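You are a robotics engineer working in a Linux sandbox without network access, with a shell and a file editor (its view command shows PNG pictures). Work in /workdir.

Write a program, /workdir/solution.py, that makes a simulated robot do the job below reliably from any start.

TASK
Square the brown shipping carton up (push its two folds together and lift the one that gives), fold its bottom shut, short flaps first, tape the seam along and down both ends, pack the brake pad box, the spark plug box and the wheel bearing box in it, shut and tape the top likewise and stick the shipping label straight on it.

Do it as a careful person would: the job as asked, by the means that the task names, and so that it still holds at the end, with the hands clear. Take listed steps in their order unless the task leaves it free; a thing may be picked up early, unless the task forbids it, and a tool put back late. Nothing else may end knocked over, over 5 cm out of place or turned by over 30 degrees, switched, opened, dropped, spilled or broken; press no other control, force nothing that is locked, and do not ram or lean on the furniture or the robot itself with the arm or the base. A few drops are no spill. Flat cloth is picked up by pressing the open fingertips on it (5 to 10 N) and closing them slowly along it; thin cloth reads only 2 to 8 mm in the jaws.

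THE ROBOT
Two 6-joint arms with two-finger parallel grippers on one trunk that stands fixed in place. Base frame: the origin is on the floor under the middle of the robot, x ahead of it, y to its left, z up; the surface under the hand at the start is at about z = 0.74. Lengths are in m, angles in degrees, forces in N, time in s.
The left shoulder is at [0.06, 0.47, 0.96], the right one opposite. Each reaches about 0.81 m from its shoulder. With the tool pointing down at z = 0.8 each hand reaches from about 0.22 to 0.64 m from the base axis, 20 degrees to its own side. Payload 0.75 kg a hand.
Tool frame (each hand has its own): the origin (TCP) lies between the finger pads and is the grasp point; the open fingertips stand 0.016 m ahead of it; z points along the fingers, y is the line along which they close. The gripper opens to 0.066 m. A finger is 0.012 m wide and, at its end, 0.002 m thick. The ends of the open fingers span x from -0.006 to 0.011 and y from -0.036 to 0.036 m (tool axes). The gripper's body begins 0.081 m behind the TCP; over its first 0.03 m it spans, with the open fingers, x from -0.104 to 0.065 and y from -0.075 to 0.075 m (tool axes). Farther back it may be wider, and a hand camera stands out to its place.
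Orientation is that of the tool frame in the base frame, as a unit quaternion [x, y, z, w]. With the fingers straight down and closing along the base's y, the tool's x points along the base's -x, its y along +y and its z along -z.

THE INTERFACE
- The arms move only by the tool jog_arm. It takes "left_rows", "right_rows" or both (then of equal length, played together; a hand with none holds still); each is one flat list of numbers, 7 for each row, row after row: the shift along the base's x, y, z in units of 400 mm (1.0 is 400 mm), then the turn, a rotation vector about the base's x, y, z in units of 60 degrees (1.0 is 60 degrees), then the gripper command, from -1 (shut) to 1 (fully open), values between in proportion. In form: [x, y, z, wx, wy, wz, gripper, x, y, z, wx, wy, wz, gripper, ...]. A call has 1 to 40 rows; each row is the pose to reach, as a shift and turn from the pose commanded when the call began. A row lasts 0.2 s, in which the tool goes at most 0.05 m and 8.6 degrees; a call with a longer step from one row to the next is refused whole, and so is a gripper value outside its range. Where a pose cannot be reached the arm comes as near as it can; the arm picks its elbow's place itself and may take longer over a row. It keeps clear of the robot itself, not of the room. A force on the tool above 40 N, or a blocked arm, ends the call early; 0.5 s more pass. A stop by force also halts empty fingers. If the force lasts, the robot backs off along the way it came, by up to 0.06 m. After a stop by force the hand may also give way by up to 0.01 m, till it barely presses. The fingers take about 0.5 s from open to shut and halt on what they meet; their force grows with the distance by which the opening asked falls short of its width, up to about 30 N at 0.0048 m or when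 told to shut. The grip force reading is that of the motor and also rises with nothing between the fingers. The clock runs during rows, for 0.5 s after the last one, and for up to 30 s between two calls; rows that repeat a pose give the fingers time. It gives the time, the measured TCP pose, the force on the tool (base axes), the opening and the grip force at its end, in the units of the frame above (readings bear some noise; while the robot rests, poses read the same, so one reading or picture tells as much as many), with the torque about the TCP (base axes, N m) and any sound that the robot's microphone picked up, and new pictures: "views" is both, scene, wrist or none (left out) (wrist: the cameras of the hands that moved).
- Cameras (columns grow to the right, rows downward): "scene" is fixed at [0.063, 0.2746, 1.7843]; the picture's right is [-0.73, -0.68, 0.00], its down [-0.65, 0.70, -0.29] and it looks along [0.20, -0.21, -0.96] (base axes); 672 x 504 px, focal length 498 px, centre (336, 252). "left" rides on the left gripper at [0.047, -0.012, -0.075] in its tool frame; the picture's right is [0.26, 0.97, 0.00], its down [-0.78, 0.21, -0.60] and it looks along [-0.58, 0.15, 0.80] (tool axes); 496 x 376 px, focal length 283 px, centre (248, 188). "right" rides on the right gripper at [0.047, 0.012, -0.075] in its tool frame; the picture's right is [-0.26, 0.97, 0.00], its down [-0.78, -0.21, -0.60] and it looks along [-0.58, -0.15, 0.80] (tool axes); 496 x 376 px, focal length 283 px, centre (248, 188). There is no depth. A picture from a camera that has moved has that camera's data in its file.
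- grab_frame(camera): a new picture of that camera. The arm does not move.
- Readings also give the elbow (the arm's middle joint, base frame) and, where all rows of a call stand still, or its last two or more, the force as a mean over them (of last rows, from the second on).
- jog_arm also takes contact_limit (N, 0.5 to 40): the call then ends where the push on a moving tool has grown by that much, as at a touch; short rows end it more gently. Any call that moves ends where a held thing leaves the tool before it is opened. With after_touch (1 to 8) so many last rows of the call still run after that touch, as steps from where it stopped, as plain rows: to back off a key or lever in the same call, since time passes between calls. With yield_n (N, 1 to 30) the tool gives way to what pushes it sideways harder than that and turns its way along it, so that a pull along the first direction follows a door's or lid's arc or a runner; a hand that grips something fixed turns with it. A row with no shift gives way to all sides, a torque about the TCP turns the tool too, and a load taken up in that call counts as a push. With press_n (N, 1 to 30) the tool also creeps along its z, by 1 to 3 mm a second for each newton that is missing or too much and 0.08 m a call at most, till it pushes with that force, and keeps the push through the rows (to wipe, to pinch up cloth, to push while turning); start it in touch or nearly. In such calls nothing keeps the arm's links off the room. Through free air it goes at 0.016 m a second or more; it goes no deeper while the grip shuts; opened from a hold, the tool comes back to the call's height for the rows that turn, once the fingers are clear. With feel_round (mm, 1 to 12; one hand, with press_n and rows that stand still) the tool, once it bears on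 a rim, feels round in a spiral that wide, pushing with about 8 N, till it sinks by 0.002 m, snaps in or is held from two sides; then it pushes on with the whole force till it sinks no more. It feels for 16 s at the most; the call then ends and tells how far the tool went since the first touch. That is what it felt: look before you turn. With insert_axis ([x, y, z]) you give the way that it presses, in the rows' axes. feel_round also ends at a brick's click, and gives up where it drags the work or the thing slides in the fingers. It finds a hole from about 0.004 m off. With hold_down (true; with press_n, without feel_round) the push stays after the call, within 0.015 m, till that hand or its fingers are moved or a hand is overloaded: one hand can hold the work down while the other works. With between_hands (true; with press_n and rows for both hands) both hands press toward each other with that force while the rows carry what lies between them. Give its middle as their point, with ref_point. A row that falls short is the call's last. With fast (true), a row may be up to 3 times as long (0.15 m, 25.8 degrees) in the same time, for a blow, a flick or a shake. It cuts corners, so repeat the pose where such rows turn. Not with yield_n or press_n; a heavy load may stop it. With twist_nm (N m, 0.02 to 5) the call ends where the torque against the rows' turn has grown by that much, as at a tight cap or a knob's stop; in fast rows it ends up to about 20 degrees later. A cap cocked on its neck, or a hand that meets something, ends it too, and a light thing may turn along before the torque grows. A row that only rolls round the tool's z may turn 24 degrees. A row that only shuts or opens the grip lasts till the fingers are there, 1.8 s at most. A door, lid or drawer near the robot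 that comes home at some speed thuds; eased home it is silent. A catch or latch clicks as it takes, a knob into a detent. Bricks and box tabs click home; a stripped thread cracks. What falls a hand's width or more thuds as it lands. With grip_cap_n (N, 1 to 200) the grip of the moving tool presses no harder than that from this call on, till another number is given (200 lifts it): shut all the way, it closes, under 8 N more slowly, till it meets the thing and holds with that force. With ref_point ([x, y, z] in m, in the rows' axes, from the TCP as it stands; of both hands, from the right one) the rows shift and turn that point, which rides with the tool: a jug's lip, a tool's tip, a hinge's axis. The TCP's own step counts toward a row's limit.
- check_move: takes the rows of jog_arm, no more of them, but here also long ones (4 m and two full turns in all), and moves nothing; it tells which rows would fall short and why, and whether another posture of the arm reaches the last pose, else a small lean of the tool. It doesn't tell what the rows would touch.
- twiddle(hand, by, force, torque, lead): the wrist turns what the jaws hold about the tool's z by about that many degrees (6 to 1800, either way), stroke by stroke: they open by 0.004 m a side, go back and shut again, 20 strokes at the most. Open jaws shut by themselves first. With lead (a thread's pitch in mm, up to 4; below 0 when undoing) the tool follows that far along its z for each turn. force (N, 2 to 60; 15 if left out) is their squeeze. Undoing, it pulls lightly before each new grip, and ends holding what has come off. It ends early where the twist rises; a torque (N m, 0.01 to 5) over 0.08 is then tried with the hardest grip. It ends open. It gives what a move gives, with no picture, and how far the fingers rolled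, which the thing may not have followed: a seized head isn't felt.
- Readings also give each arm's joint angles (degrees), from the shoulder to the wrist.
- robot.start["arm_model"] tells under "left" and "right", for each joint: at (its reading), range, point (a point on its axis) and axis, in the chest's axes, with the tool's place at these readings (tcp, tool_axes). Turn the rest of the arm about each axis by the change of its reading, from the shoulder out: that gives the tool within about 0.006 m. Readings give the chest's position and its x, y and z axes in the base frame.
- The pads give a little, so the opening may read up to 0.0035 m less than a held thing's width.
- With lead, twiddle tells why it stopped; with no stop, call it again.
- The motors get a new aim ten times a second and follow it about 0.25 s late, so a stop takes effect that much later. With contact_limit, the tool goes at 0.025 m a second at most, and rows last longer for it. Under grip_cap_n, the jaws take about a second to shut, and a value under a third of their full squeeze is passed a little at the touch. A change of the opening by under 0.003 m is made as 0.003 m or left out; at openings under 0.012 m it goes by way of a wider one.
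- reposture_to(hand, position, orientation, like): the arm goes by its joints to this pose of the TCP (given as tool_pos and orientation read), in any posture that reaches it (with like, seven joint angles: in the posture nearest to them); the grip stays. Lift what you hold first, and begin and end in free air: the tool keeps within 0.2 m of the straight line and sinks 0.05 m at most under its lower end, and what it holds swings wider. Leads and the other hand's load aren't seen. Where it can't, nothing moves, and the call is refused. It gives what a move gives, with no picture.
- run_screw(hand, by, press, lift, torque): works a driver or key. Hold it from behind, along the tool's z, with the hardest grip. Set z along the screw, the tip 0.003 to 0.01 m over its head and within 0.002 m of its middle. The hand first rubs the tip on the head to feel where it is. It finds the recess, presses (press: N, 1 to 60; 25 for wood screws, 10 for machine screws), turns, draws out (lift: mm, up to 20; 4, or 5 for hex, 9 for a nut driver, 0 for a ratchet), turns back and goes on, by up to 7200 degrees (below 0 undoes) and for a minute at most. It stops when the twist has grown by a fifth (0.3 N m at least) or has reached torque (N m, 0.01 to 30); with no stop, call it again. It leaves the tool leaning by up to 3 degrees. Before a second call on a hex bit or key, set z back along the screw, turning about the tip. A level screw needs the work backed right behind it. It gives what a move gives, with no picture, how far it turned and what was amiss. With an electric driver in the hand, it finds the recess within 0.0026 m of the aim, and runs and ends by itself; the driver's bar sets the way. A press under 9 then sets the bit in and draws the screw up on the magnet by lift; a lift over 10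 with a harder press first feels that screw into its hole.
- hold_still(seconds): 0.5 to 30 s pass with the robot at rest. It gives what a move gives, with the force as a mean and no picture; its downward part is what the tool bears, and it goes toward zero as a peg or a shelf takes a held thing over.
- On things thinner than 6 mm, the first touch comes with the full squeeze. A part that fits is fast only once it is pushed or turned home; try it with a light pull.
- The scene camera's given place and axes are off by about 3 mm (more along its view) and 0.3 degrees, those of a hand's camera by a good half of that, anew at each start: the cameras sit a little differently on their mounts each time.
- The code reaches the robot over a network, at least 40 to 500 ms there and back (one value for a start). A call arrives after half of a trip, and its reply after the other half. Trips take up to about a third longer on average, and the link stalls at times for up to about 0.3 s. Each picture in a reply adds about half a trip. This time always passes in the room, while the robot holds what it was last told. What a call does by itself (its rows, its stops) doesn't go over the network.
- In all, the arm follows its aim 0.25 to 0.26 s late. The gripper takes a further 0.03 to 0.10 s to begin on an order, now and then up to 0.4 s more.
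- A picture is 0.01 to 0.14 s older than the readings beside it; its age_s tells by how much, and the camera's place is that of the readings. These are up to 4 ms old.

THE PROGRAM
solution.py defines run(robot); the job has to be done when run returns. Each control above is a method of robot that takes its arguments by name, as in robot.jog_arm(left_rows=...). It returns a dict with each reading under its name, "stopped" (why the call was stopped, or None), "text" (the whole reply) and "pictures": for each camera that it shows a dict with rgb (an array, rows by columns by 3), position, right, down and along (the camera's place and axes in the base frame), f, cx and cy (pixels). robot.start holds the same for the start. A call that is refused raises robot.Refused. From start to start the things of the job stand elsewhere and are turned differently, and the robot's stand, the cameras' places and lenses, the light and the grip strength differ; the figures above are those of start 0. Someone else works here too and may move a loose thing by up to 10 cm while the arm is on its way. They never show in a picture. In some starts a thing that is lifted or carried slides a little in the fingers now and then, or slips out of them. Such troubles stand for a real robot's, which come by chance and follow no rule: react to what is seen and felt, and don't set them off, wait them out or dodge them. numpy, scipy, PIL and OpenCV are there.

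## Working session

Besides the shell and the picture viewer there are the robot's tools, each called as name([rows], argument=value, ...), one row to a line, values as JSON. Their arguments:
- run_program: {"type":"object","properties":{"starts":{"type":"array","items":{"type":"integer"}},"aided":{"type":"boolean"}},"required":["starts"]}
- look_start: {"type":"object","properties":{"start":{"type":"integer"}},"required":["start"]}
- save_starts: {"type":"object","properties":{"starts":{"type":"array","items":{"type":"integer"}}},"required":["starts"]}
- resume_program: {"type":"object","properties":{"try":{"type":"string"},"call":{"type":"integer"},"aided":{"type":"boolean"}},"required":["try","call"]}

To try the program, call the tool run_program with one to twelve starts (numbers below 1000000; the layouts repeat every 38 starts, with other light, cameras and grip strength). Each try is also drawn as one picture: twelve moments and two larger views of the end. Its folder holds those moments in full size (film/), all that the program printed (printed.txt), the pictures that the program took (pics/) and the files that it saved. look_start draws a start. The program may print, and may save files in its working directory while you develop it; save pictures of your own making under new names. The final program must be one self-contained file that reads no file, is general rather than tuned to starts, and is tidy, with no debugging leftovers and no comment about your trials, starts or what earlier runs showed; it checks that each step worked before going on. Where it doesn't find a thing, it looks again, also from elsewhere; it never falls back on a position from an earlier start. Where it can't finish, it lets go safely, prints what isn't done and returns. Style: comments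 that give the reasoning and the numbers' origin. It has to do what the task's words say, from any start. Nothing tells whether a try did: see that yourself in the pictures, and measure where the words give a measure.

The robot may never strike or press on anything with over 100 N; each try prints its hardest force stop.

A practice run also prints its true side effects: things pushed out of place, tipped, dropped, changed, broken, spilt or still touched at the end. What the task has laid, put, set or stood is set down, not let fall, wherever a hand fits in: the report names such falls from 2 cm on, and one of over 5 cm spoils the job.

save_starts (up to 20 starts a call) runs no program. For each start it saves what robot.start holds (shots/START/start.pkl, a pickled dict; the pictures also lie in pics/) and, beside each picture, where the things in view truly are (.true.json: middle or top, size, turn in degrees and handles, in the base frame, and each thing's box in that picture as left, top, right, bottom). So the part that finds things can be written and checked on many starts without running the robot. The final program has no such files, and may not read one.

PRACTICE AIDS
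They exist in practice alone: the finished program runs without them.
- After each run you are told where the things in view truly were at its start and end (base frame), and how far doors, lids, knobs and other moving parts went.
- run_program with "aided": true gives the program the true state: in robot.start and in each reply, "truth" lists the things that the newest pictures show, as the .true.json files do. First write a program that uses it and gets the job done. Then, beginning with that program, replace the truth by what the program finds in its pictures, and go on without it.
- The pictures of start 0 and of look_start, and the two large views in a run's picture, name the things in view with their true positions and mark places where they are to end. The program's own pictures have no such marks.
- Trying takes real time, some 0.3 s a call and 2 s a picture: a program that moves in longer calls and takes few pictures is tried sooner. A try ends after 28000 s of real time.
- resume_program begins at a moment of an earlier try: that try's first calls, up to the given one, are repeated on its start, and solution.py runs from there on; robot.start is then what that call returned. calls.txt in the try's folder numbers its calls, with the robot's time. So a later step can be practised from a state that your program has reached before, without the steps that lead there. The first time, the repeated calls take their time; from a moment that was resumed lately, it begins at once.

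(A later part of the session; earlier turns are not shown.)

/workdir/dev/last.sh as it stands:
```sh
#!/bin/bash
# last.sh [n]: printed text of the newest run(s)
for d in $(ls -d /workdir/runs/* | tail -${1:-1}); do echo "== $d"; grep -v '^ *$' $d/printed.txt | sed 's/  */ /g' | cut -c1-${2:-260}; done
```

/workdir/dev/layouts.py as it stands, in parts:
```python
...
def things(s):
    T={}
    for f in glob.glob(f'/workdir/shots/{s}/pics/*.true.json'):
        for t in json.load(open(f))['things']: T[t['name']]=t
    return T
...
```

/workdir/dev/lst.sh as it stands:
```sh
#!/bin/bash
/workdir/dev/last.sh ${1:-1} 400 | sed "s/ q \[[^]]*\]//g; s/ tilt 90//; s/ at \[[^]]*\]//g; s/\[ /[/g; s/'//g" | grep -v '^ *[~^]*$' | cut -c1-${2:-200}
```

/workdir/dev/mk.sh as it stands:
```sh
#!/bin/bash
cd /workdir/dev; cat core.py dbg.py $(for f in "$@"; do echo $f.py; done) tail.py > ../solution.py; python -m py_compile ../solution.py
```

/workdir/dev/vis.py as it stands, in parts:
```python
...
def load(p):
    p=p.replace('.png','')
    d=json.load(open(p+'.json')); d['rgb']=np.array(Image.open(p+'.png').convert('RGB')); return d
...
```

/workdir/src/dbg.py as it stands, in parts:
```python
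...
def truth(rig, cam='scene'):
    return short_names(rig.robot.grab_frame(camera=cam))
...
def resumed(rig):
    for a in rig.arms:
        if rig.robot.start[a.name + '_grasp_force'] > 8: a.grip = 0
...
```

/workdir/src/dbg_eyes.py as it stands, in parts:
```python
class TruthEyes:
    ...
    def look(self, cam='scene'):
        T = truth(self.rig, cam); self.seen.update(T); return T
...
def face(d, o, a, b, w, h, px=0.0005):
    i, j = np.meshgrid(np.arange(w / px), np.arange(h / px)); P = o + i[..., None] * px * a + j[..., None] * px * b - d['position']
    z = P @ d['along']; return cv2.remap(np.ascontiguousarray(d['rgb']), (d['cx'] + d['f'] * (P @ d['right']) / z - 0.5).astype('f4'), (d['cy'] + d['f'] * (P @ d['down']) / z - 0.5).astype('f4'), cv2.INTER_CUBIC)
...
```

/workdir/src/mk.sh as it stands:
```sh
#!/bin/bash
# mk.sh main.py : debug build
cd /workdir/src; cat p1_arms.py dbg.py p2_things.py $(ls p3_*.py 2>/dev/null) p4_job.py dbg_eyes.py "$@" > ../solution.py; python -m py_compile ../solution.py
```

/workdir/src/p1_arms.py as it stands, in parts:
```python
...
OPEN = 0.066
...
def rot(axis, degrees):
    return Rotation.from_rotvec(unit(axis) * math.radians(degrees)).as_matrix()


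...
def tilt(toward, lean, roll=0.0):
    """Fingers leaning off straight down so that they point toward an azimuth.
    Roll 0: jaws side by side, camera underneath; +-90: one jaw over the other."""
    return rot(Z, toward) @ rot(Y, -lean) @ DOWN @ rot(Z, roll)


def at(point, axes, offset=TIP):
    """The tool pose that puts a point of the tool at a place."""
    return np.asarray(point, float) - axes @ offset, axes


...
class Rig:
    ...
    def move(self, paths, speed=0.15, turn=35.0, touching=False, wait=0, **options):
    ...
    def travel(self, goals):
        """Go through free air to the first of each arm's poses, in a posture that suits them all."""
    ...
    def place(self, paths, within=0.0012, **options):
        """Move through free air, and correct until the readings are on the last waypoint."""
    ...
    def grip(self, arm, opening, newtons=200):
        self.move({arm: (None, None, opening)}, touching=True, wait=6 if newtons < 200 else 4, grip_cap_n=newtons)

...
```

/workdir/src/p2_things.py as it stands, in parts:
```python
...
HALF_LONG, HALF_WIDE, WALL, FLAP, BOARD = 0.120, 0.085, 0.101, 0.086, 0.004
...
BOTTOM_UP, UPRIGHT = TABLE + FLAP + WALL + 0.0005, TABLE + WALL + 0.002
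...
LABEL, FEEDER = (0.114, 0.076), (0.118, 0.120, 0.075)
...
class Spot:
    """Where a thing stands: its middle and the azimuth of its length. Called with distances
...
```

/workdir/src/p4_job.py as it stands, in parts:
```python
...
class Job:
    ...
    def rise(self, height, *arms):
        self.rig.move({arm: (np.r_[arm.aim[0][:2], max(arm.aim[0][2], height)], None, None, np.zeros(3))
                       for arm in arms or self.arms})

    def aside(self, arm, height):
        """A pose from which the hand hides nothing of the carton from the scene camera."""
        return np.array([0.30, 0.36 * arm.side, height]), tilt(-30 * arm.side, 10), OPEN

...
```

View /workdir/runs/067_start14/tape.png

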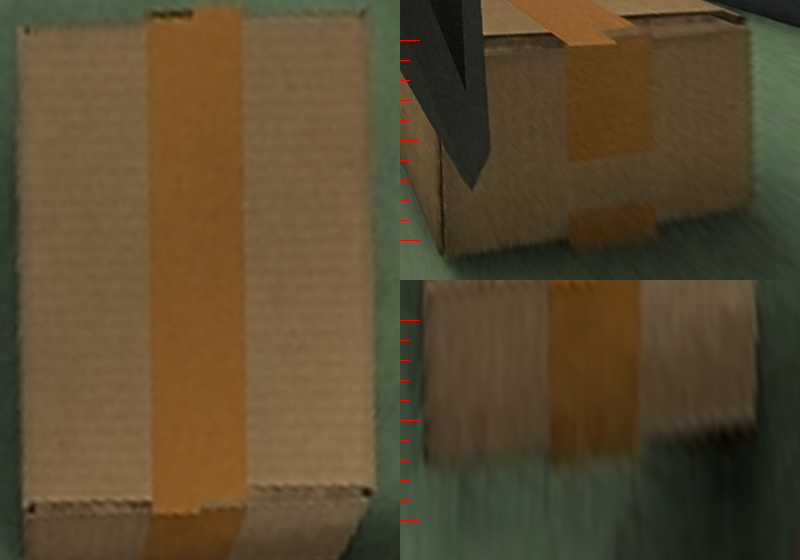

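```bash
cd /workdir; cat dev/mont.py | head -30; P=runs/067_start14/pics; python - <<'E'
import cv2,numpy as np
P='/workdir/runs/067_start14/pics/'
a=[cv2.imread(P+f'{n}_left.png') for n in (449,467,478)]
b=[cv2.resize(cv2.imread(P+f'{n}_scene.png')[130:318,250:498],None,fx=2,fy=2,interpolation=cv2.INTER_CUBIC) for n in (450,466,477)]
cv2.imwrite('/tmp/m.png',np.vstack([np.hstack(a),np.hstack(b)]))
E
```

```text
#!/usr/bin/env python3
"""mont.py [-c cols] [-s scale] files... -> /tmp/m.png"""
import sys,os
from PIL import Image,ImageDraw
a=sys.argv[1:]; cols=3; sc=1.0; out='/tmp/m.png'; crop=None
while a and a[0].startswith('-'):
    if a[0]=='-c': cols=int(a[1])
    if a[0]=='-s': sc=float(a[1])
    if a[0]=='-o': out=a[1]
    if a[0]=='-r': crop=tuple(map(int,a[1].split(',')))
    a=a[2:]
if os.path.exists(out): os.remove(out)
ims=[Image.open(f).convert('RGB') for f in a]
if crop: ims=[i.crop(crop) for i in ims]
ims=[i.resize((int(i.width*sc),int(i.height*sc)),Image.LANCZOS) for i in ims]
w=max(i.width for i in ims); h=max(i.height for i in ims); cols=min(cols,len(ims))
W=Image.new('RGB',(w*cols,h*((len(ims)+cols-1)//cols)))
for k,(i,f) in enumerate(zip(ims,a)):
    ImageDraw.Draw(i).text((2,2),'/'.join(f.split('/')[-3:])[-36:],fill=(255,255,0)); W.paste(i,((k%cols)*w,(k//cols)*h))
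W.save(out); print(W.size)
```

View /tmp/m.png

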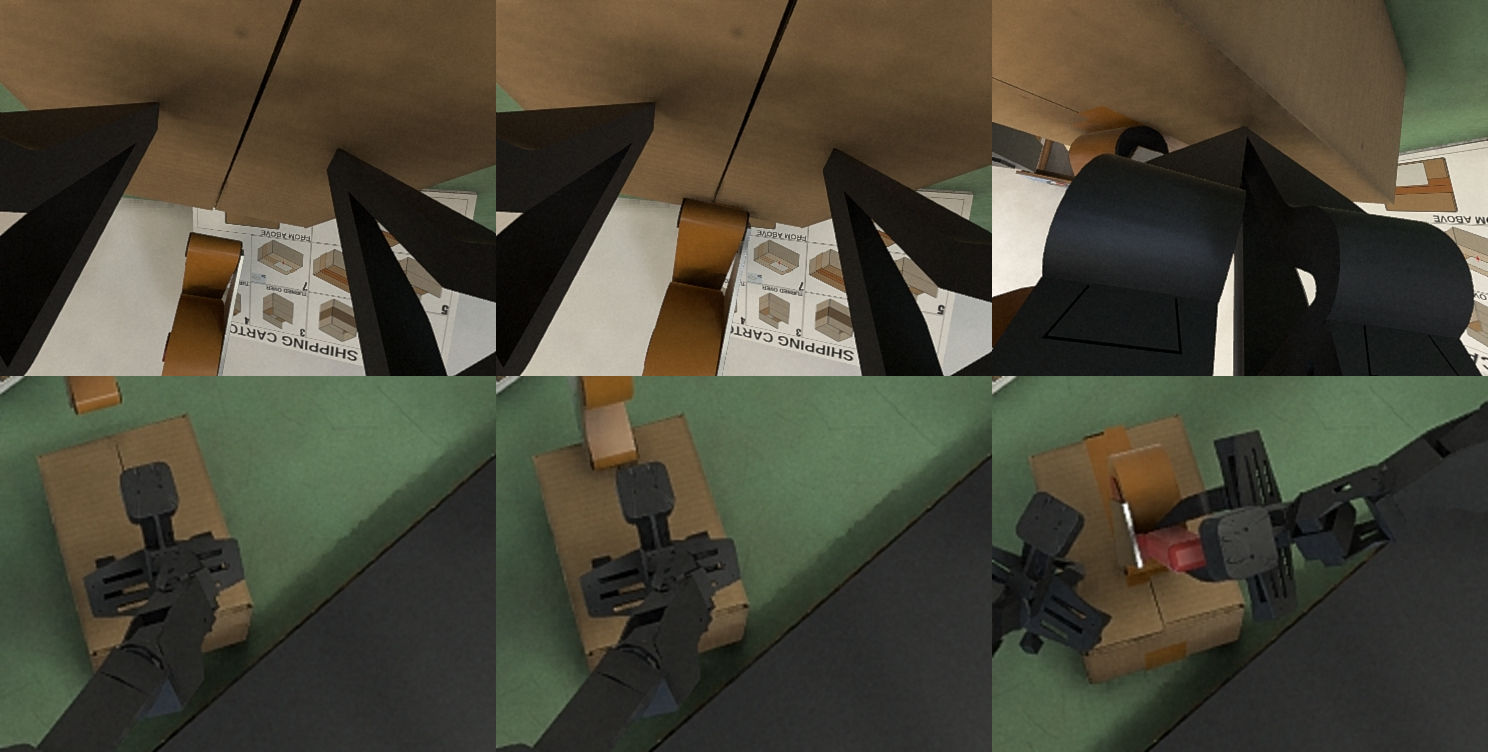

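```bash
cd /workdir
tail -3 runs/067_start14/calls.txt | cut -c1-150
cat > /tmp/main.py <<'E'
@guarded
def run(robot):
    j=Job(robot); resumed(j.rig); rig=j.rig; left,right=j.arms
    carton=j.carton=Spot((0.369,-0.0035),-26); top=UPRIGHT+BOARD
    j.rise(1.02)
    rig.travel({left:(carton(-0.17,0.10,top+0.03),tilt(carton.yaw-50,10),OPEN)}); rig.look('left')
    j.rise(1.0)
    label=Spot((0.493,0.355),0); z=0.815
    def hold(spot,along,height,opening=None,pitch=25): return (*at(spot(along,0,height),tilt(spot.yaw,90-pitch,90)@rot(Y,45)),opening)
    rig.travel({left:[hold(label,-0.09,z+0.10,0.026),hold(label,-0.047,z)]})
    rig.place({left:hold(label,-0.085,z)},speed=0.1); rig.look('left')
    rig.place({left:hold(label,-0.046,z)},speed=0.04); rig.look('left')
    rig.grip(left,0); print(left.width)
    rig.move({left:[hold(label,-0.04,z+0.03),hold(label,-0.02,z+0.08),hold(label,-0.02,z+0.14)]},speed=0.05,touching=True)
    j.check('lifted','scene','label')
    goal=Spot(carton(0,0.044,0),carton.yaw)
    rig.travel({left:hold(goal,-0.017,top+0.11)})
    rig.place({left:hold(goal,-0.017,top+0.085)}); j.check('hover','scene','ship'); rig.look('left')
    def view(): rig.look('right')
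    rig.travel({right:(goal(0.03,-0.13,top+0.05),tilt(carton.yaw+90,25),OPEN)}); view()
    for a,h in ((-0.017,0.07),(-0.03,0.052),(-0.04,0.033),(-0.044,0.02)):
        rig.move({left:hold(goal,a,top+h)},speed=0.03,touching=True); j.check((a,h),'scene','ship'); view()
    def dab(along,height,newtons=0): return (*at(goal(along,0,top+height),tilt(carton.yaw+120,20)),0.0,-newtons*Z)
    rig.travel({right:dab(0.035,0.06)})
    rig.move({right:[dab(0.035,0.01),dab(0.035,0,8)]},speed=0.04,touching=True); j.check('dab','scene','ship'); rig.look('left')
    rig.grip(left,0.014); rig.look('left')
    rig.move({left:[hold(goal,-0.075,top+0.022),hold(goal,-0.10,top+0.06)]},speed=0.03,touching=True); j.check('free','scene','ship'); rig.look('left')
    rig.travel({left:(goal(0,0.13,top+0.07),tilt(carton.yaw-90,25),OPEN)}); rig.look('left')
    for a in (0.01,-0.015,-0.04):
        rig.move({right:[(right.aim[0]+0.03*Z,None,None,np.zeros(3)),dab(a,0.03),dab(a,0.005),dab(a,0,8)]},speed=0.06,touching=True); rig.look('left')
    j.rise(1.0); rig.travel({a:j.aside(a,1.0) for a in j.arms}); j.check('end','scene','ship')
    print(truth(rig)['shipping label'])
E
src/mk.sh /tmp/main.py
```

```text
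451 805.7 s grab_frame
452 806.0 s grab_frame
453 811.1 s jog_arm
```

resume_program(try="067_start14", call=515, aided=true)

```text
refused: call: 1 to 453 in that try
```

resume_program(try="067_start14", call=453, aided=true)

```text
start 14: the program ran to its end; ended at 895 s after 57 calls; force stops 0; side effects: none; picture: runs/068_start14/film.png
truly, at the start (base frame, m): brown shipping carton middle [0.408, 0.105, 0.742], turned -90.0 degrees; brake pad box middle [0.298, 0.289, 0.755], turned -132.0 degrees; brown shipping carton inside top [0.363, 0.105, 0.828], turned -90.0 degrees; spark plug box middle [0.37, 0.435, 0.752], turned 118.0 degrees; wheel bearing box middle [0.273, -0.29, 0.752], turned -84.0 degrees; shipping label middle [0.493, 0.355, 0.815], turned -90.0 degrees; brown shipping carton back bottom flap middle [0.314, -0.065, 0.752], turned to 0.0 degrees (shut 90.0, open 0.0); label feeder middle [0.519, 0.355, 0.777], turned -90.0 degrees; brown shipping carton back wall middle [0.408, -0.065, 0.752], turned to 178.0 degrees (shut 90.0, open 0.0); brown shipping carton front bottom flap middle [0.314, 0.105, 0.742], turned to 0.0 degrees (shut 90.0, open 0.0); brown shipping carton left bottom flap middle [0.318, 0.14, 0.749], turned to 0.0 degrees (shut 90.0, open 0.0); brown shipping carton left wall middle [0.408, 0.14, 0.749], turned to 2.0 degrees (shut 90.0, open 0.0); brown shipping carton back top flap middle [0.502, -0.065, 0.752], turned to 0.0 degrees (shut 90.0, open 0.0); brown shipping carton front top flap middle [0.502, 0.105, 0.742], turned to 0.0 degrees (shut 90.0, open 0.0); brown shipping carton left top flap middle [0.498, 0.14, 0.749], turned to 0.0 degrees (shut 90.0, open 0.0); red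 tape gun middle [0.432, -0.331, 0.769], turned 10.0 degrees
truly, at the end (base frame, m): brown shipping carton middle [0.356, -0.099, 0.792], turned 153.0 degrees; shipping label middle [0.408, 0.017, 0.845], turned -118.0 degrees; red tape gun middle [0.44, -0.304, 0.769], turned 12.0 degrees; label feeder middle [0.519, 0.355, 0.777], turned -90.0 degrees; brown shipping carton front top flap middle [0.375, -0.06, 0.843], turned to 90.3 degrees (shut 90.0, open 0.0); brown shipping carton right top flap middle [0.322, 0.017, 0.836], turned to 94.0 degrees (shut 90.0, open 0.0); brown shipping carton left top flap middle [0.462, -0.057, 0.836], turned to 94.2 degrees (shut 90.0, open 0.0); brown shipping carton right wall middle [0.283, 0.035, 0.792], turned to 87.8 degrees (shut 90.0, open 0.0); brown shipping carton back wall middle [0.428, 0.059, 0.792], turned to 92.2 degrees (shut 90.0, open 0.0); brown shipping carton back top flap middle [0.409, 0.02, 0.843], turned to 90.4 degrees (shut 90.0, open 0.0); brown shipping carton left wall middle [0.501, -0.075, 0.792], turned to 87.8 degrees (shut 90.0, open 0.0); brown shipping carton back bottom flap middle [0.409, 0.02, 0.742], turned to 90.0 degrees (shut 90.0, open 0.0)
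truly, parts that move: brown shipping carton back bottom flap turns from 90 (shut) to 0 (open) degrees: 0 at the start, 0 to 90 on the way, 90 at the end; brown shipping carton back wall turns from 90 (shut) to 0 (open) degrees: 178 at the start, 92.2 to 178 on the way, 92.2 at the end; brown shipping carton front bottom flap turns from 90 (shut) to 0 (open) degrees: 0 at the start, 0 to 0 on the way, 0 at the end; brown shipping carton left bottom flap turns from 90 (shut) to 0 (open) degrees: 0 at the start, 0 to 0 on the way, 0 at the end; brown shipping carton left wall turns from 90 (shut) to 0 (open) degrees: 2 at the start, 2 to 87.8 on the way, 87.8 at the end; brown shipping carton back top flap turns from 90 (shut) to 0 (open) degrees: 0 at the start, 0 to 90.4 on the way, 90.4 at the end; brown shipping carton front top flap turns from 90 (shut) to 0 (open) degrees: 0 at the start, 0 to 90.4 on the way, 90.3 at the end; brown shipping carton left top flap turns from 90 (shut) to 0 (open) degrees: 0 at the start, 0 to 94.3 on the way, 94.2 at the end
```

```bash
cd /workdir; dev/lst.sh 1 330 | sed 's/{[^}]*top: 94}//'; python dev/mont.py -c 5 -s 0.62 $(ls runs/068_start14/pics/*_left.png runs/068_start14/pics/*_right.png | sort)
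```

```text
== /workdir/runs/068_start14
0.004
-- lifted l lag [1 -1 1] F [-1 0 -4] r lag [0 0 0] F [0 -1 -3]
 t 835.2 ang 87.8 [0.334, -0.084, 0.792] yaw 154.0  [(shipp, [0.506, 0.353, 0.915], -90.0, 42), (label, [0.519, 0.355, 0.777], -90.0, 0)]
-- hover l lag [0 0 0] F [3 -8 -3] r lag [0 0 0] F [0 1 -3]
 t 842.4 ang 87.8 None yaw None tilt None  [(shipp, [0.402, 0.024, 0.889], -117.0, 43)]
-- (-0.017, 0.07) l lag [2 1 -4] F [-4 12 3] r lag [-1 -1 2] F [0 -8 0]
 t 848.6 ang 87.8 [0.334, -0.084, 0.792] yaw 154.0  [(shipp, [0.401, 0.023, 0.882], -116.0, 42)]
-- (-0.03, 0.052) l lag [-1 1 -4] F [1 0 3] r lag [5 -6 3] F [-2 -3 -1]
 t 850.6 ang 87.8 [0.334, -0.084, 0.792] yaw 154.0  [(shipp, [0.397, 0.026, 0.872], -116.0, 30)]
-- (-0.04, 0.033) l lag [-3 2 -10] F [2 -4 10] r lag [5 -6 3] F [-2 -2 0]
 t 852.6 ang 87.8 [0.334, -0.084, 0.792] yaw 154.0  [(shipp, [0.392, 0.028, 0.866], -116.0, 22)]
-- (-0.044, 0.02) l lag [-6 4 -24] F [0 1 21] r lag [5 -6 3] F [-4 -3 0]
 t 854.4 ang 87.8 [0.334, -0.084, 0.792] yaw 154.0 {back top: 90, front top: 90, left top: 94, right top: 102} [(shipp, [0.392, 0.029, 0.866], -116.0, 23)]
-- dab l lag [-6 3 -24] F [2 -1 20] r lag [2 -1 -2] F [-2 -1 18]
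 t 861.7 ang 87.8 [0.334, -0.084, 0.792] yaw 154.0 {back top: 90, front top: 90, left top: 94, right top: 105} [(shipp, [0.389, 0.031, 0.866], -116.0, 41)]
-- free l lag [0 2 -1] F [1 -6 -4] r lag [2 -2 -2] F [-1 -2 17]
 t 867.6 ang 87.8 [0.334, -0.084, 0.792] yaw 154.0  [(shipp, [0.384, 0.033, 0.849], -116.0, 9)]
-- end l lag [0 0 0] F [4 -2 2] r lag [0 0 0] F [4 2 1]
 t 894.0 ang 87.8 [0.356, -0.099, 0.792] yaw 153.0  [(shipp, [0.408, 0.017, 0.845], -118.0, 0)]
{name: shipping label, centre: [0.408, 0.017, 0.845], size: [0.076, 0.114, 0.0], yaw: -118.0, tilt: 0, foot_top_z: [0.844, 0.845]}
(1535, 932)
```

View /tmp/m.png

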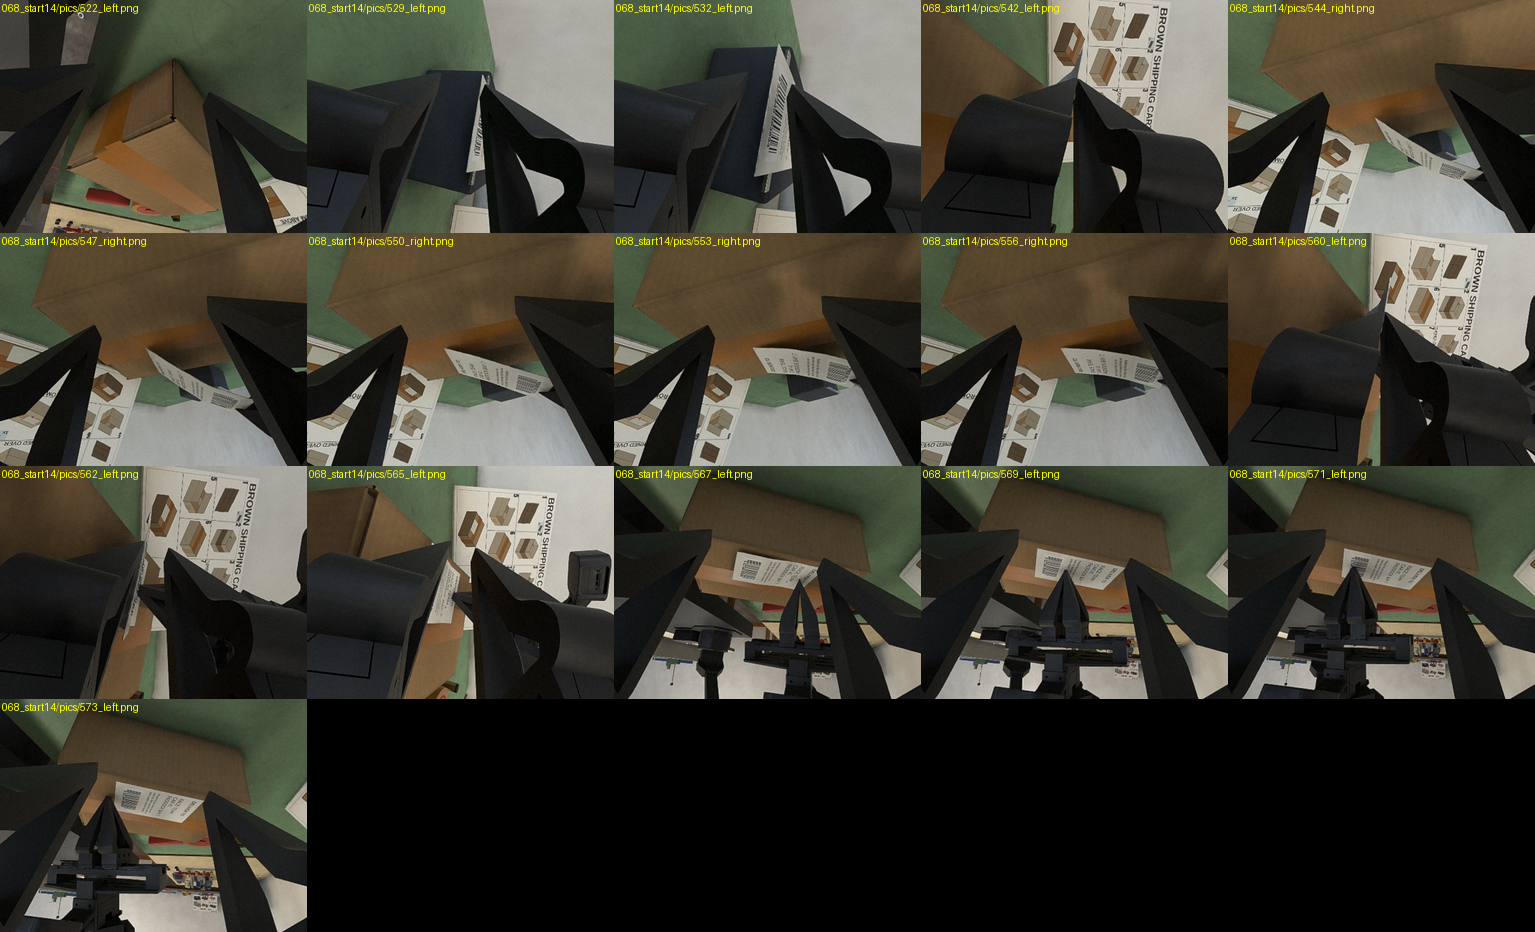

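```bash
cd /workdir
python dev/mont.py -c 1 -s 3.5 -r 80,80,380,360 runs/068_start14/pics/522_left.png
```

```text
(1050, 980)
```

View /tmp/m.png

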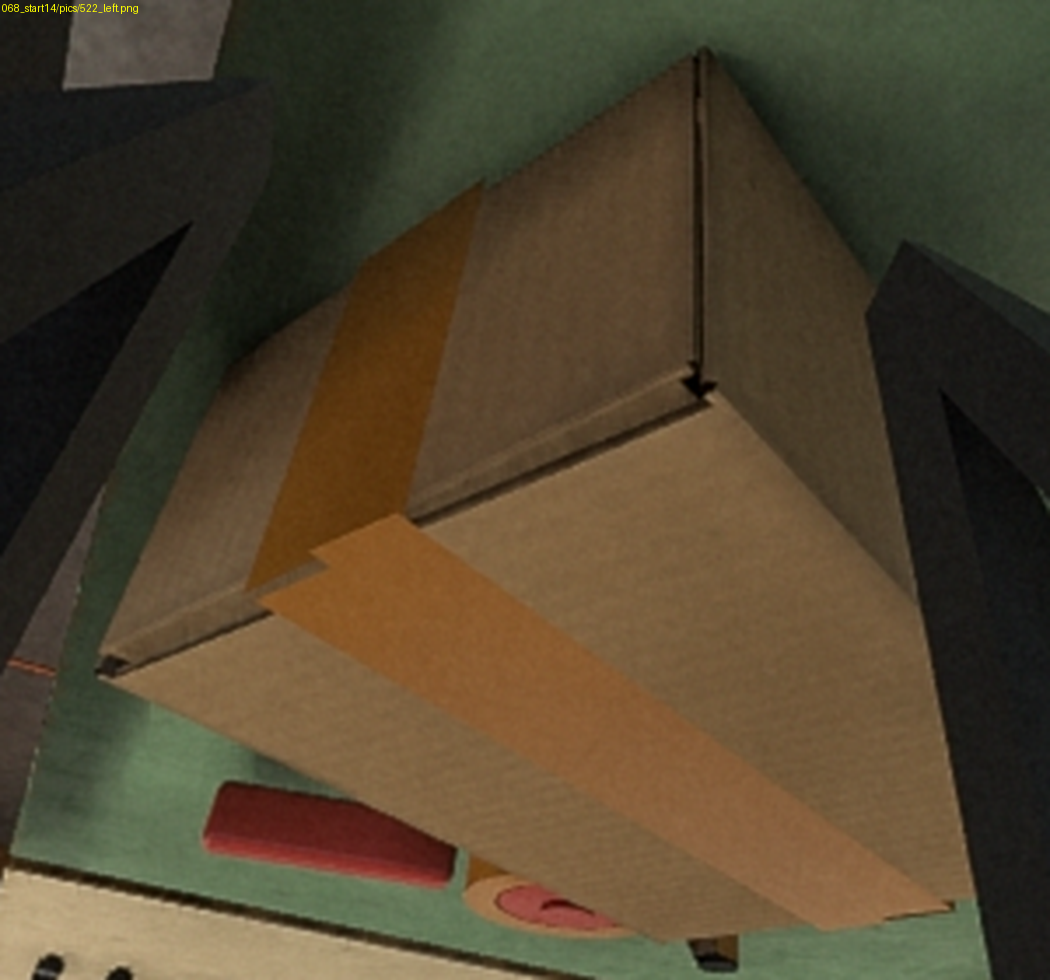

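```bash
cd /workdir; python dev/layouts.py
```

```text
(no output)
```

View /tmp/m.png

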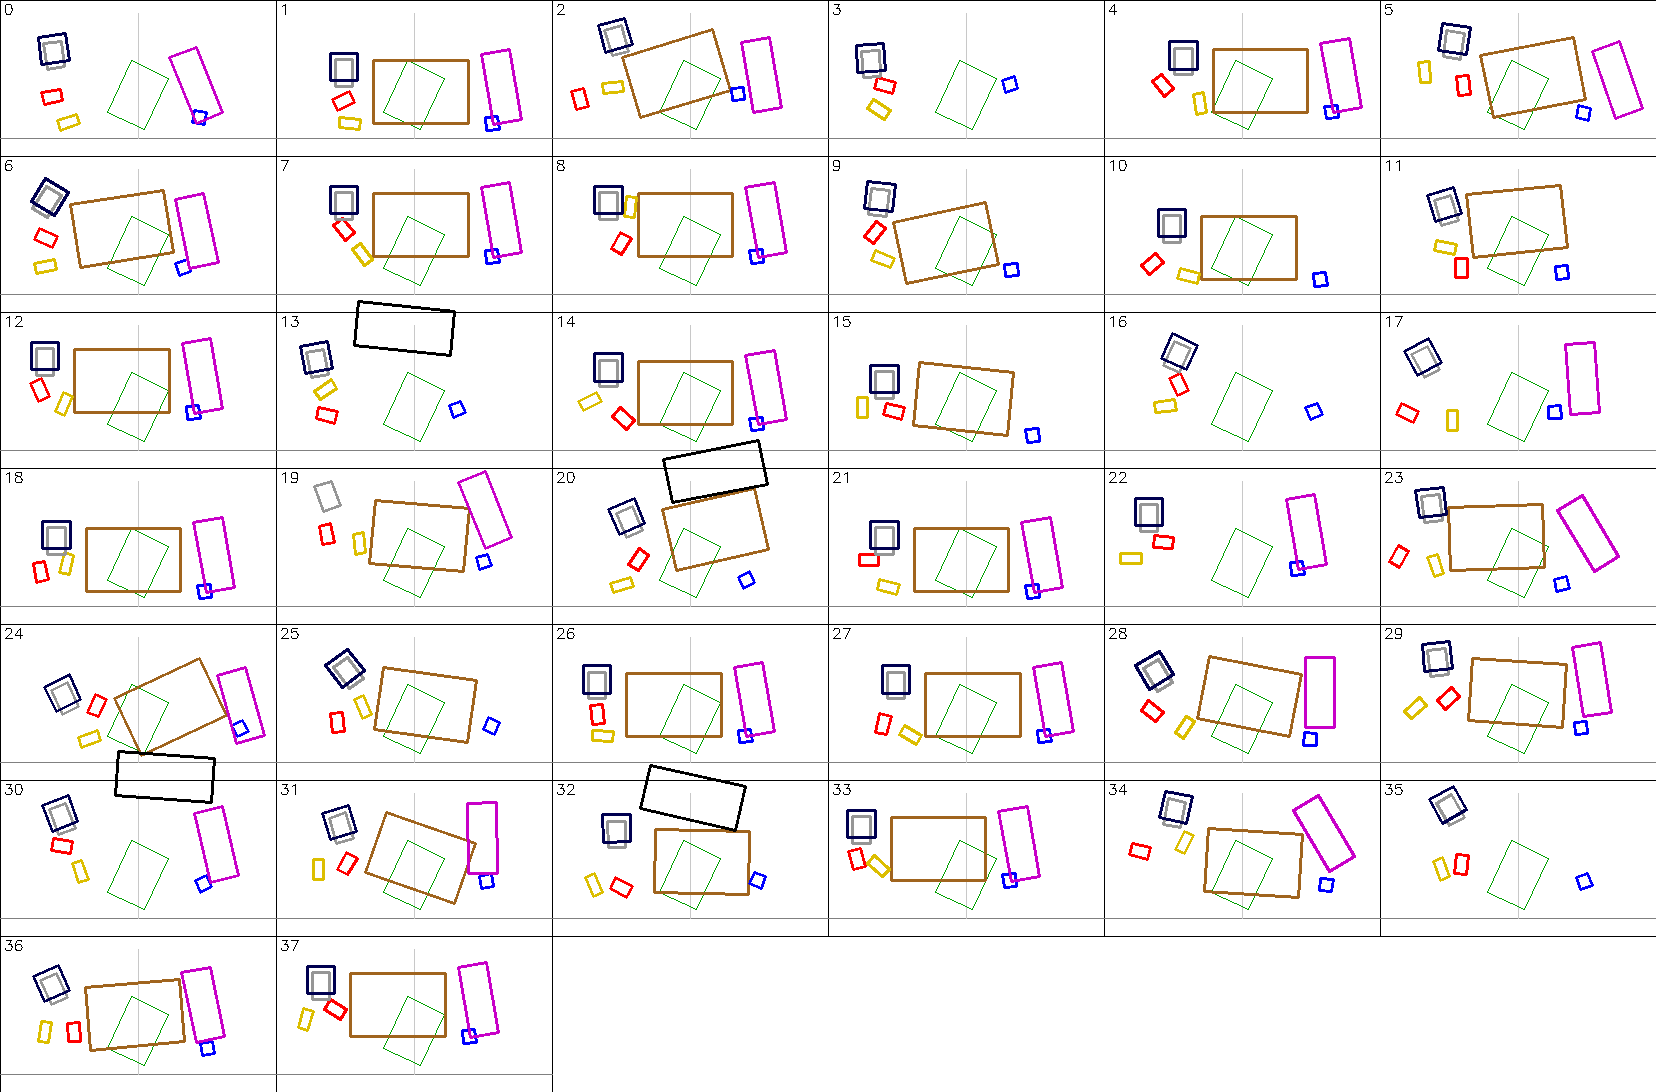

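```bash
cd /workdir; cat dev/vis.py | head -30; python - <<'E'
import sys; sys.path.insert(0,'/workdir/dev')
from mock import *
import cv2,json
ims=[]
for s in (14,2,19,31):
    d=pickle.load(open(f'/workdir/shots/{s}/start.pkl','rb'))['pictures']['scene']; d={k:np.array(v) if k!='f' else v for k,v in d.items()}
    t=things(s)['red tape gun']; g=Spot(t['centre'],t['yaw']); print(t)
    im=face(d,g(-0.18,0.1,0.77),g.u,-g.v,0.36,0.2,0.0006)[...,::-1].copy()
    for x in range(-150,151,50): cv2.line(im,(int((x+180)/.6),0),(int((x+180)/.6),12),(255,255,255))
    for y in range(-50,51,50): cv2.line(im,(0,int((100-y)/.6)),(12,int((100-y)/.6)),(255,255,255))
    ims.append(im)
cv2.imwrite('/tmp/m.png',np.vstack([np.hstack(ims[:2]),np.hstack(ims[2:])]))
print([ (s,t) for s in (13,20) for n,t in things(s).items() if n[:4] not in ('brow','brak','spar','whee','ship','labe','red ')])
E
```

```text
import numpy as np, json, cv2
from PIL import Image
def load(p):
    p=p.replace('.png','')
    d=json.load(open(p+'.json')); d['rgb']=np.array(Image.open(p+'.png').convert('RGB')); return d
def proj(c,P):
    Q=np.asarray(P,float)-c['position']; z=Q@np.array(c['along'])
    return np.stack([c['cx']+c['f']*(Q@np.array(c['right']))/z,c['cy']+c['f']*(Q@np.array(c['down']))/z],-1)
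def ray(c,u,v): return np.array(c['along'])+(u-c['cx'])/c['f']*np.array(c['right'])+(v-c['cy'])/c['f']*np.array(c['down'])
def onz(c,u,v,z):
    r=ray(c,u,v); return np.array(c['position'])+r*(z-c['position'][2])/r[2]
def rect(c,o,ax,ay,w,h,res):
    i,j=np.meshgrid((np.arange(int(w/res))+.5)*res,(np.arange(int(h/res))+.5)*res)
    P=np.array(o)+i[...,None]*np.array(ax)+j[...,None]*np.array(ay)
    uv=proj(c,P).astype(np.float32)-0.5
    return cv2.remap(c['rgb'],uv[...,0],uv[...,1],cv2.INTER_CUBIC)
def grid(im,res,step,x0,y0,sx=1,sy=1):
    im=im.copy(); h,w=im.shape[:2]
    for k in range(int(w*res/step)+1):
        x=int(k*step/res); o=im.copy(); cv2.line(o,(x,0),(x,h),(255,255,255),1); im=cv2.addWeighted(o,.25,im,.75,0); cv2.putText(im,'%d'%round((x0+sx*k*step)*1000),(x+1,10),0,0.35,(255,255,0))
    for k in range(int(h*res/step)+1):
        y=int(k*step/res); o=im.copy(); cv2.line(o,(0,y),(w,y),(255,255,255),1); im=cv2.addWeighted(o,.25,im,.75,0); cv2.putText(im,'%d'%round((y0+sy*k*step)*1000),(1,y+10),0,0.35,(255,255,0))
    return im
{'name': 'red tape gun', 'centre': [0.432, -0.331, 0.769], 'size': [0.307, 0.125, 0.058], 'yaw': 10.0, 'tilt': 0, 'foot_top_z': [0.74, 0.798], 'handles': [[0.343, -0.364, 0.769]]}
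{'name': 'red tape gun', 'centre': [0.433, -0.31, 0.769], 'size': [0.307, 0.125, 0.058], 'yaw': 10.0, 'tilt': 0, 'foot_top_z': [0.74, 0.798], 'handles': [[0.344, -0.343, 0.769]]}
{'name': 'red tape gun', 'centre': [0.577, -0.31, 0.769], 'size': [0.307, 0.125, 0.058], 'yaw': 22.0, 'tilt': 0, 'foot_top_z': [0.74, 0.798], 'handles': [[0.497, -0.362, 0.769]]}
{'name': 'red tape gun', 'centre': [0.506, -0.298, 0.769], 'size': [0.307, 0.125, 0.058], 'yaw': 1.0, 'tilt': 0, 'foot_top_z': [0.74, 0.798], 'handles': [[0.413, -0.316, 0.769]]}
[(13, {'name': 'leaflet', 'centre': [0.687, 0.041, 0.873], 'size': [0.42, 0.193, 0.265], 'yaw': -96.0, 'tilt': 0, 'foot_top_z': [0.74, 1.005], 'box': [0, 198, 124, 376]}), (20, {'name': 'leaflet', 'centre': [0.744, -0.111, 0.873], 'size': [0.42, 0.193, 0.265], 'yaw': -79.0, 'tilt': 0, 'foot_top_z': [0.74, 1.005], 'box': [0, 193, 142, 376]})]
```

View /tmp/m.png

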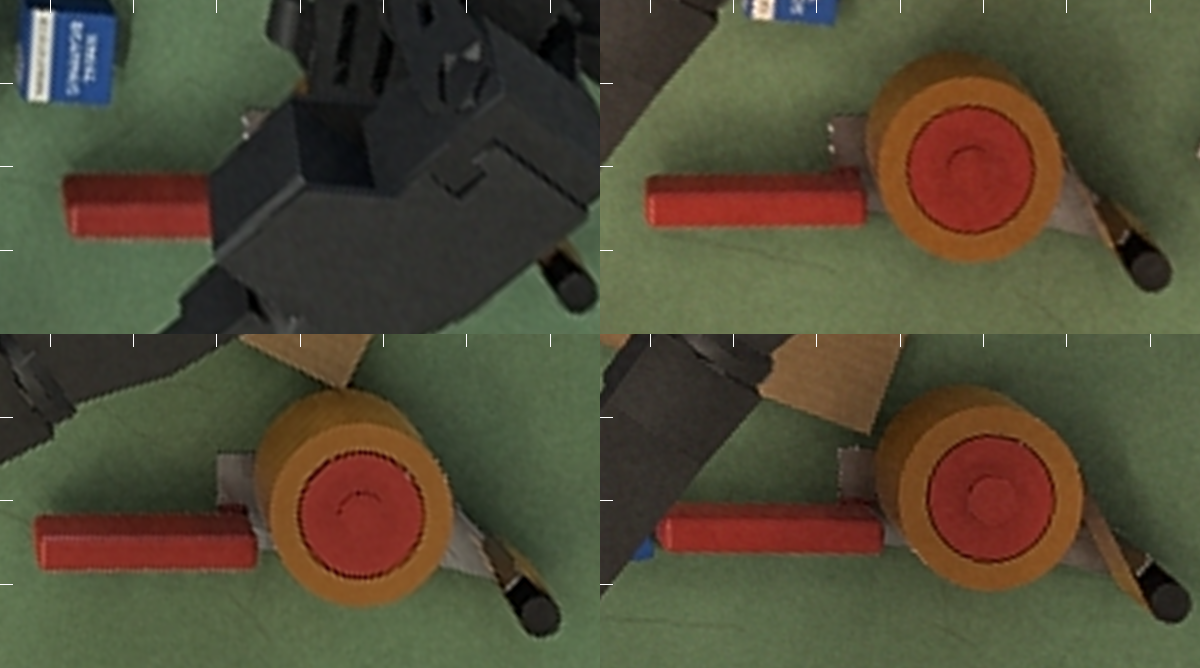

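```bash
cd /workdir; head -40 dev/e13.py | cut -c1-260; grep -v '^ *$' runs/031_start14/printed.txt | head -24 | cut -c1-230;  grep -v '^ *$' runs/030_start14/printed.txt | head -40 | cut -c1-200
```

```text
def run(robot):
    rig=Rig(robot); L,R=rig.arms
    def go(seq,fn,speed=0.05,turn=20,**kw):
        w=[fn(*s) for s in seq]; rig.move({L:[x[0] for x in w],R:[x[1] for x in w]},speed=speed,free=False,turn=turn,**kw); show(L,R); return state(rig)
    c,yaw,a=tframe(rig); print(c,yaw,a); u=heading(yaw); H=0.9235
    def plough(ang,lean,sl,r=0.086,F=3,off=0.004):
        out=[]
        for s in (-1,1):
            t=math.radians(ang); o=s*u; n=math.sin(t)*Z+math.cos(t)*o; A=tilt(azimuth(-o),lean,90*s)
            P=c+0.12*o+H*Z+r*(math.cos(t)*Z-math.sin(t)*o)+off*n
            out.append(at(P,A,np.array([0,(0.035+0.445*sl)*np.sign(-A[:,1]@o),0.0155-sl]))+(OPEN,-F*unit(o+Z)))
        return out
    def short(ang,lean,r=0.055,F=3,off=0.004):
        out=[]
        for s in (-1,1):
            t=math.radians(ang); o=s*u; n=math.sin(t)*Z+math.cos(t)*o; A=tilt(azimuth(-o),lean,0)
            P=c+0.12*o+H*Z+r*(math.cos(t)*Z-math.sin(t)*o)+off*n
            out.append(at(P,A,TIP+[-0.006*np.clip(5*A[:,0]@n,-1,1),0,0])+(0.0,-F*n))
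        return out
    w=plough(0,-12,0.01,0.086,0,0.04); rig.swing({L:w[0],R:w[1]}); w=plough(0,-12,0.01,0.086,0,0.012); rig.place({L:w[0],R:w[1]}); state(rig)
    go([(0,-12,0.01,0.086,0),(5,-12,0.014)],plough,speed=0.02)
    go([(15,-12,0.020)],plough,speed=0.03)
    go([(25,-12,0.025)],plough,speed=0.03)
    go([(36,-12,0,0.054),(45,-5,0,0.052),(55,0,0,0.05)],plough)
    go([(55,0,0,0.05,0,0.05)],plough)
    w=short(45,30,0.055,0,0.05); rig.swing({L:(L.pos+0.04*Z-0.06*u,),R:(R.pos+0.04*Z+0.06*u,)}) if 0 else rig.move({L:(L.pos+0.04*Z-0.06*u,),R:(R.pos+0.04*Z+0.06*u,)})
    rig.swing({L:(L.pos,w[0][1],0),R:(R.pos,w[1][1],0)}); rig.place({L:w[0],R:w[1]})
    go([(45,35,0.052),(60,35,0.052),(75,35,0.052),(90,30,0.052)],short)
    go([(90,30,0.052,0),(75,35,0.052,0),(55,35,0.052,0)],short)
    go([(75,35,0.052),(90,30,0.052),(105,25,0.05),(115,22,0.05)],short)
    go([(105,25,0.05,0),(90,30,0.05,0),(60,35,0.05,0)],short)
    quiet_end()
  l lag [ 1 -6 -2] F [ 6  0 -3] tip [0.3959 0.0956 0.8853]  r lag [-5  8 -5] F [ 6  0 -2] tip [ 0.4209 -0.0764  0.8816]  t 42.1 ang 135.0 [0.289, -0.002, 0.876] yaw -131.0 tilt 90 {} 
  l lag [-1 -6 -1] F [ 4 -4 -2] tip [0.3503 0.1704 0.8863]  r lag [-2  5 -5] F [ 8  3 -2] tip [ 0.4536 -0.1822  0.8817]  t 46.1 ang 90.5 [0.301, 0.007, 0.876] yaw -103.0 tilt 90 {} 
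  t 48.2 ang 90.5 [0.301, 0.007, 0.876] yaw -103.0 tilt 90 {} 
[ 0.3865 -0.0115  0.    ] -103.0 90.5
  l lag [1 2 1] F [-4  4  0] tip [0.4076 0.0788 0.9824]  r lag [0 0 1] F [-3 -4 -1] tip [ 0.3663 -0.1001  0.9818]  t 61.1 ang 48.6 [0.301, 0.027, 0.876] yaw -72.0 tilt 90 {'back bot': -1.4, 'front bot': -2.4, 'left bot': 6.2, 'rig
  l lag [3 2 3] F [-5  6  0] tip [0.4039 0.0539 0.9298]  r lag [1 0 2] F [-3 -6  0] tip [ 0.3725 -0.075   0.9286]  t 63.7 ang 29.7 [0.313, 0.03, 0.876] yaw -59.0 tilt 90 {'back bot': -1.3, 'front bot': -2.2, 'left bot': 3.9, 'righ
  l lag [ 0  0 -4] F [ 6 -5  0] tip [0.408  0.0819 0.9688]  r lag [1 1 0] F [4 4 0] tip [ 0.3658 -0.1039  0.9727]  t 66.2 ang 50.4 [0.309, 0.006, 0.884] yaw -55.0 tilt 86 {'back bot': -1.3, 'front bot': -1.2, 'left bot': 3.7, 'rig
  l lag [ 2 -4 22] F [-7  8 15] tip [0.4054 0.0568 0.9236]  r lag [ 1 -1  2] F [-4 -6  0] tip [ 0.3704 -0.0852  0.9034]  t 69.7 ang 32.3 [0.317, 0.008, 0.876] yaw -48.0 tilt 90 {'front bot': -1.1, 'left bot': 2.9, 'right bot': 1.3
  l lag [ 4 -5 22] F [-2  7 12] tip [0.4097 0.062  0.9125]  r lag [ 4 -2  8] F [-6 -8  6] tip [ 0.3718 -0.0928  0.8981]  t 71.0 ang 32.4 [0.318, 0.008, 0.877] yaw -48.0 tilt 90 {'back top': 1.6, 'front bot': -1.3, 'front top': -1.
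  l lag [-1 -1 -4] F [ 0 -1 -3] tip [0.4032 0.0645 0.9476]  r lag [ 0 -1 -2] F [ 1  0 -4] tip [ 0.3689 -0.0887  0.9494]  t 73.8 ang 45.9 [0.335, -0.049, 0.877] yaw -31.0 tilt 90 {'back top': 1.3, 'left bot': 2.9} 
0.7399775175808017 0.7419104317589105
  l lag [ 0 -1  0] F [-5 18  0] tip [0.3986 0.2245 0.743 ]  r lag [-4  1 -5] F [  1 -15  -4] tip [ 0.394  -0.1831  0.7637]  t 13.4 ang 6.4 [0.408, 0.106, 0.742] yaw -91.0 tilt 0 {} 
  l lag [0 1 0] F [1 3 2] tip [0.3977 0.1661 0.7422]  r lag [-2  0 -2] F [4 0 0] tip [ 0.3959 -0.1844  0.8732]  t 17.4 ang 48.4 [0.41, 0.05, 0.742] yaw -91.0 tilt 0 {} 
  l lag [-1  1 -2] F [ 4  1 -6] tip [0.3148 0.166  0.7667]  r lag [-2  1 -4] F [ 5 -1 -1] tip [ 0.3381 -0.1745  0.9004]  t 20.9 ang 54.1 [0.329, 0.049, 0.762] yaw -91.0 tilt 8 {} 
  l lag [-3 -1 -3] F [ 2  1 -6] tip [0.3312 0.1644 0.8133]  r lag [-3  2 -2] F [-4 -3  2] tip [ 0.4013 -0.1683  0.9362]  t 23.9 ang 59.8 [0.344, 0.047, 0.804] yaw -91.0 tilt 25 {} 
  l lag [-2 -1 -1] F [-2  3 -5] tip [0.3659 0.1638 0.8533]  r lag [-5  3 -2] F [-6 -4  0] tip [ 0.4731 -0.1623  0.9458]  t 26.8 ang 65.9 [0.373, 0.047, 0.84] yaw -94.0 tilt 43 {} 
  l lag [-1 -1 -1] F [-2  5 -4] tip [0.4067 0.164  0.878 ]  r lag [-4  5  2] F [-8 -4  1] tip [ 0.5418 -0.1551  0.9313]  t 29.5 ang 70.0 [0.408, 0.046, 0.866] yaw -95.0 tilt 60 {} 
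CLIP 3 ('right', array([15., 72., 12., 51., 92., 93.]))
  l lag [-1 -2  2] F [-6  3  1] tip [0.432  0.1629 0.8889]  r lag [-20   5  69] F [-4 -4  0] tip [ 0.5648 -0.1501  0.9527]  t 32.5 ang 72.8 [0.42, 0.042, 0.876] yaw -98.0 tilt 90 {'front top': 1.2} 
CLIP 1 ('right', array([16., 72., 12., 50., 93., 95.]))
  l lag [-1 -2  0] F [-3  3  1] tip [0.4017 0.1622 0.8873]  r lag [-4  5 -4] F [ 9  0 -2] tip [ 0.4755 -0.161   0.8832]  t 35.9 ang 80.1 [0.363, 0.046, 0.876] yaw -111.0 tilt 90 {} 
  l lag [-2 -2 -1] F [ 6  0 -2] tip [0.381  0.1366 0.8861]  r lag [-5  5 -5] F [ 8  2 -2] tip [ 0.4304 -0.1458  0.8826]  t 37.9 ang 98.3 [0.324, 0.029, 0.876] yaw -120.0 tilt 90 {} 
  l lag [-3 -2  1] F [-4  4  1] tip [0.3798 0.1165 0.8882]  r lag [-5  6  0] F [-6 -4  1] tip [ 0.4217 -0.1279  0.8866]  t 39.4 ang 112.8 [0.315, 0.014, 0.878] yaw -125.0 tilt 89 {} 
  l lag [-3 -2  1] F [-4  5  1] tip [0.3796 0.0959 0.8881]  r lag [-5  6  0] F [-7 -4  0] tip [ 0.4088 -0.1078  0.8866]  t 41.1 ang 127.0 [0.307, 0.001, 0.877] yaw -130.0 tilt 88 {} 
  l lag [-1  0 -1] F [ 5 -4 -2] tip [0.3817 0.1182 0.8857]  r lag [ 1 -2  0] F [-7 -4  1] tip [ 0.4281 -0.135   0.8871]  t 42.8 ang 108.8 [0.321, 0.015, 0.879] yaw -124.0 tilt 90 {} 
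  l lag [-1  0 -2] F [ 4 -2 -2] tip [0.3816 0.139  0.8855]  r lag [0 0 1] F [-7 -2  0] tip [ 0.4356 -0.1508  0.8878]  t 44.6 ang 94.0 [0.33, 0.032, 0.876] yaw -119.0 tilt 90 {} 
  l lag [-1 -1 -1] F [ 5 -3 -2] tip [0.3819 0.1484 0.8859]  r lag [-1  0  1] F [-8 -2  0] tip [ 0.4393 -0.1736  0.8877]  t 46.2 ang 84.2 [0.335, 0.035, 0.876] yaw -116.0 tilt 90 {} 
  l lag [0 0 0] F [ 5 -3 -2] tip [0.3827 0.1694 0.8867]  r lag [-1  0  1] F [-8 -2  1] tip [ 0.4397 -0.1909  0.8875]  t 47.7 ang 84.2 [0.335, 0.035, 0.876] yaw -116.0 tilt 90 {} 
  l lag [ 0 -1  0] F [ 5 -2 -2] tip [0.3828 0.1892 0.8865]  r lag [-1  1  0] F [-7 -3  1] tip [ 0.4333 -0.2027  0.8873]  t 49.2 ang 84.2 [0.335, 0.035, 0.876] yaw -116.0 tilt 90 {} 
  t 49.2 ang 84.2 [0.335, 0.035, 0.876] yaw -116.0 tilt 90 {} 
```

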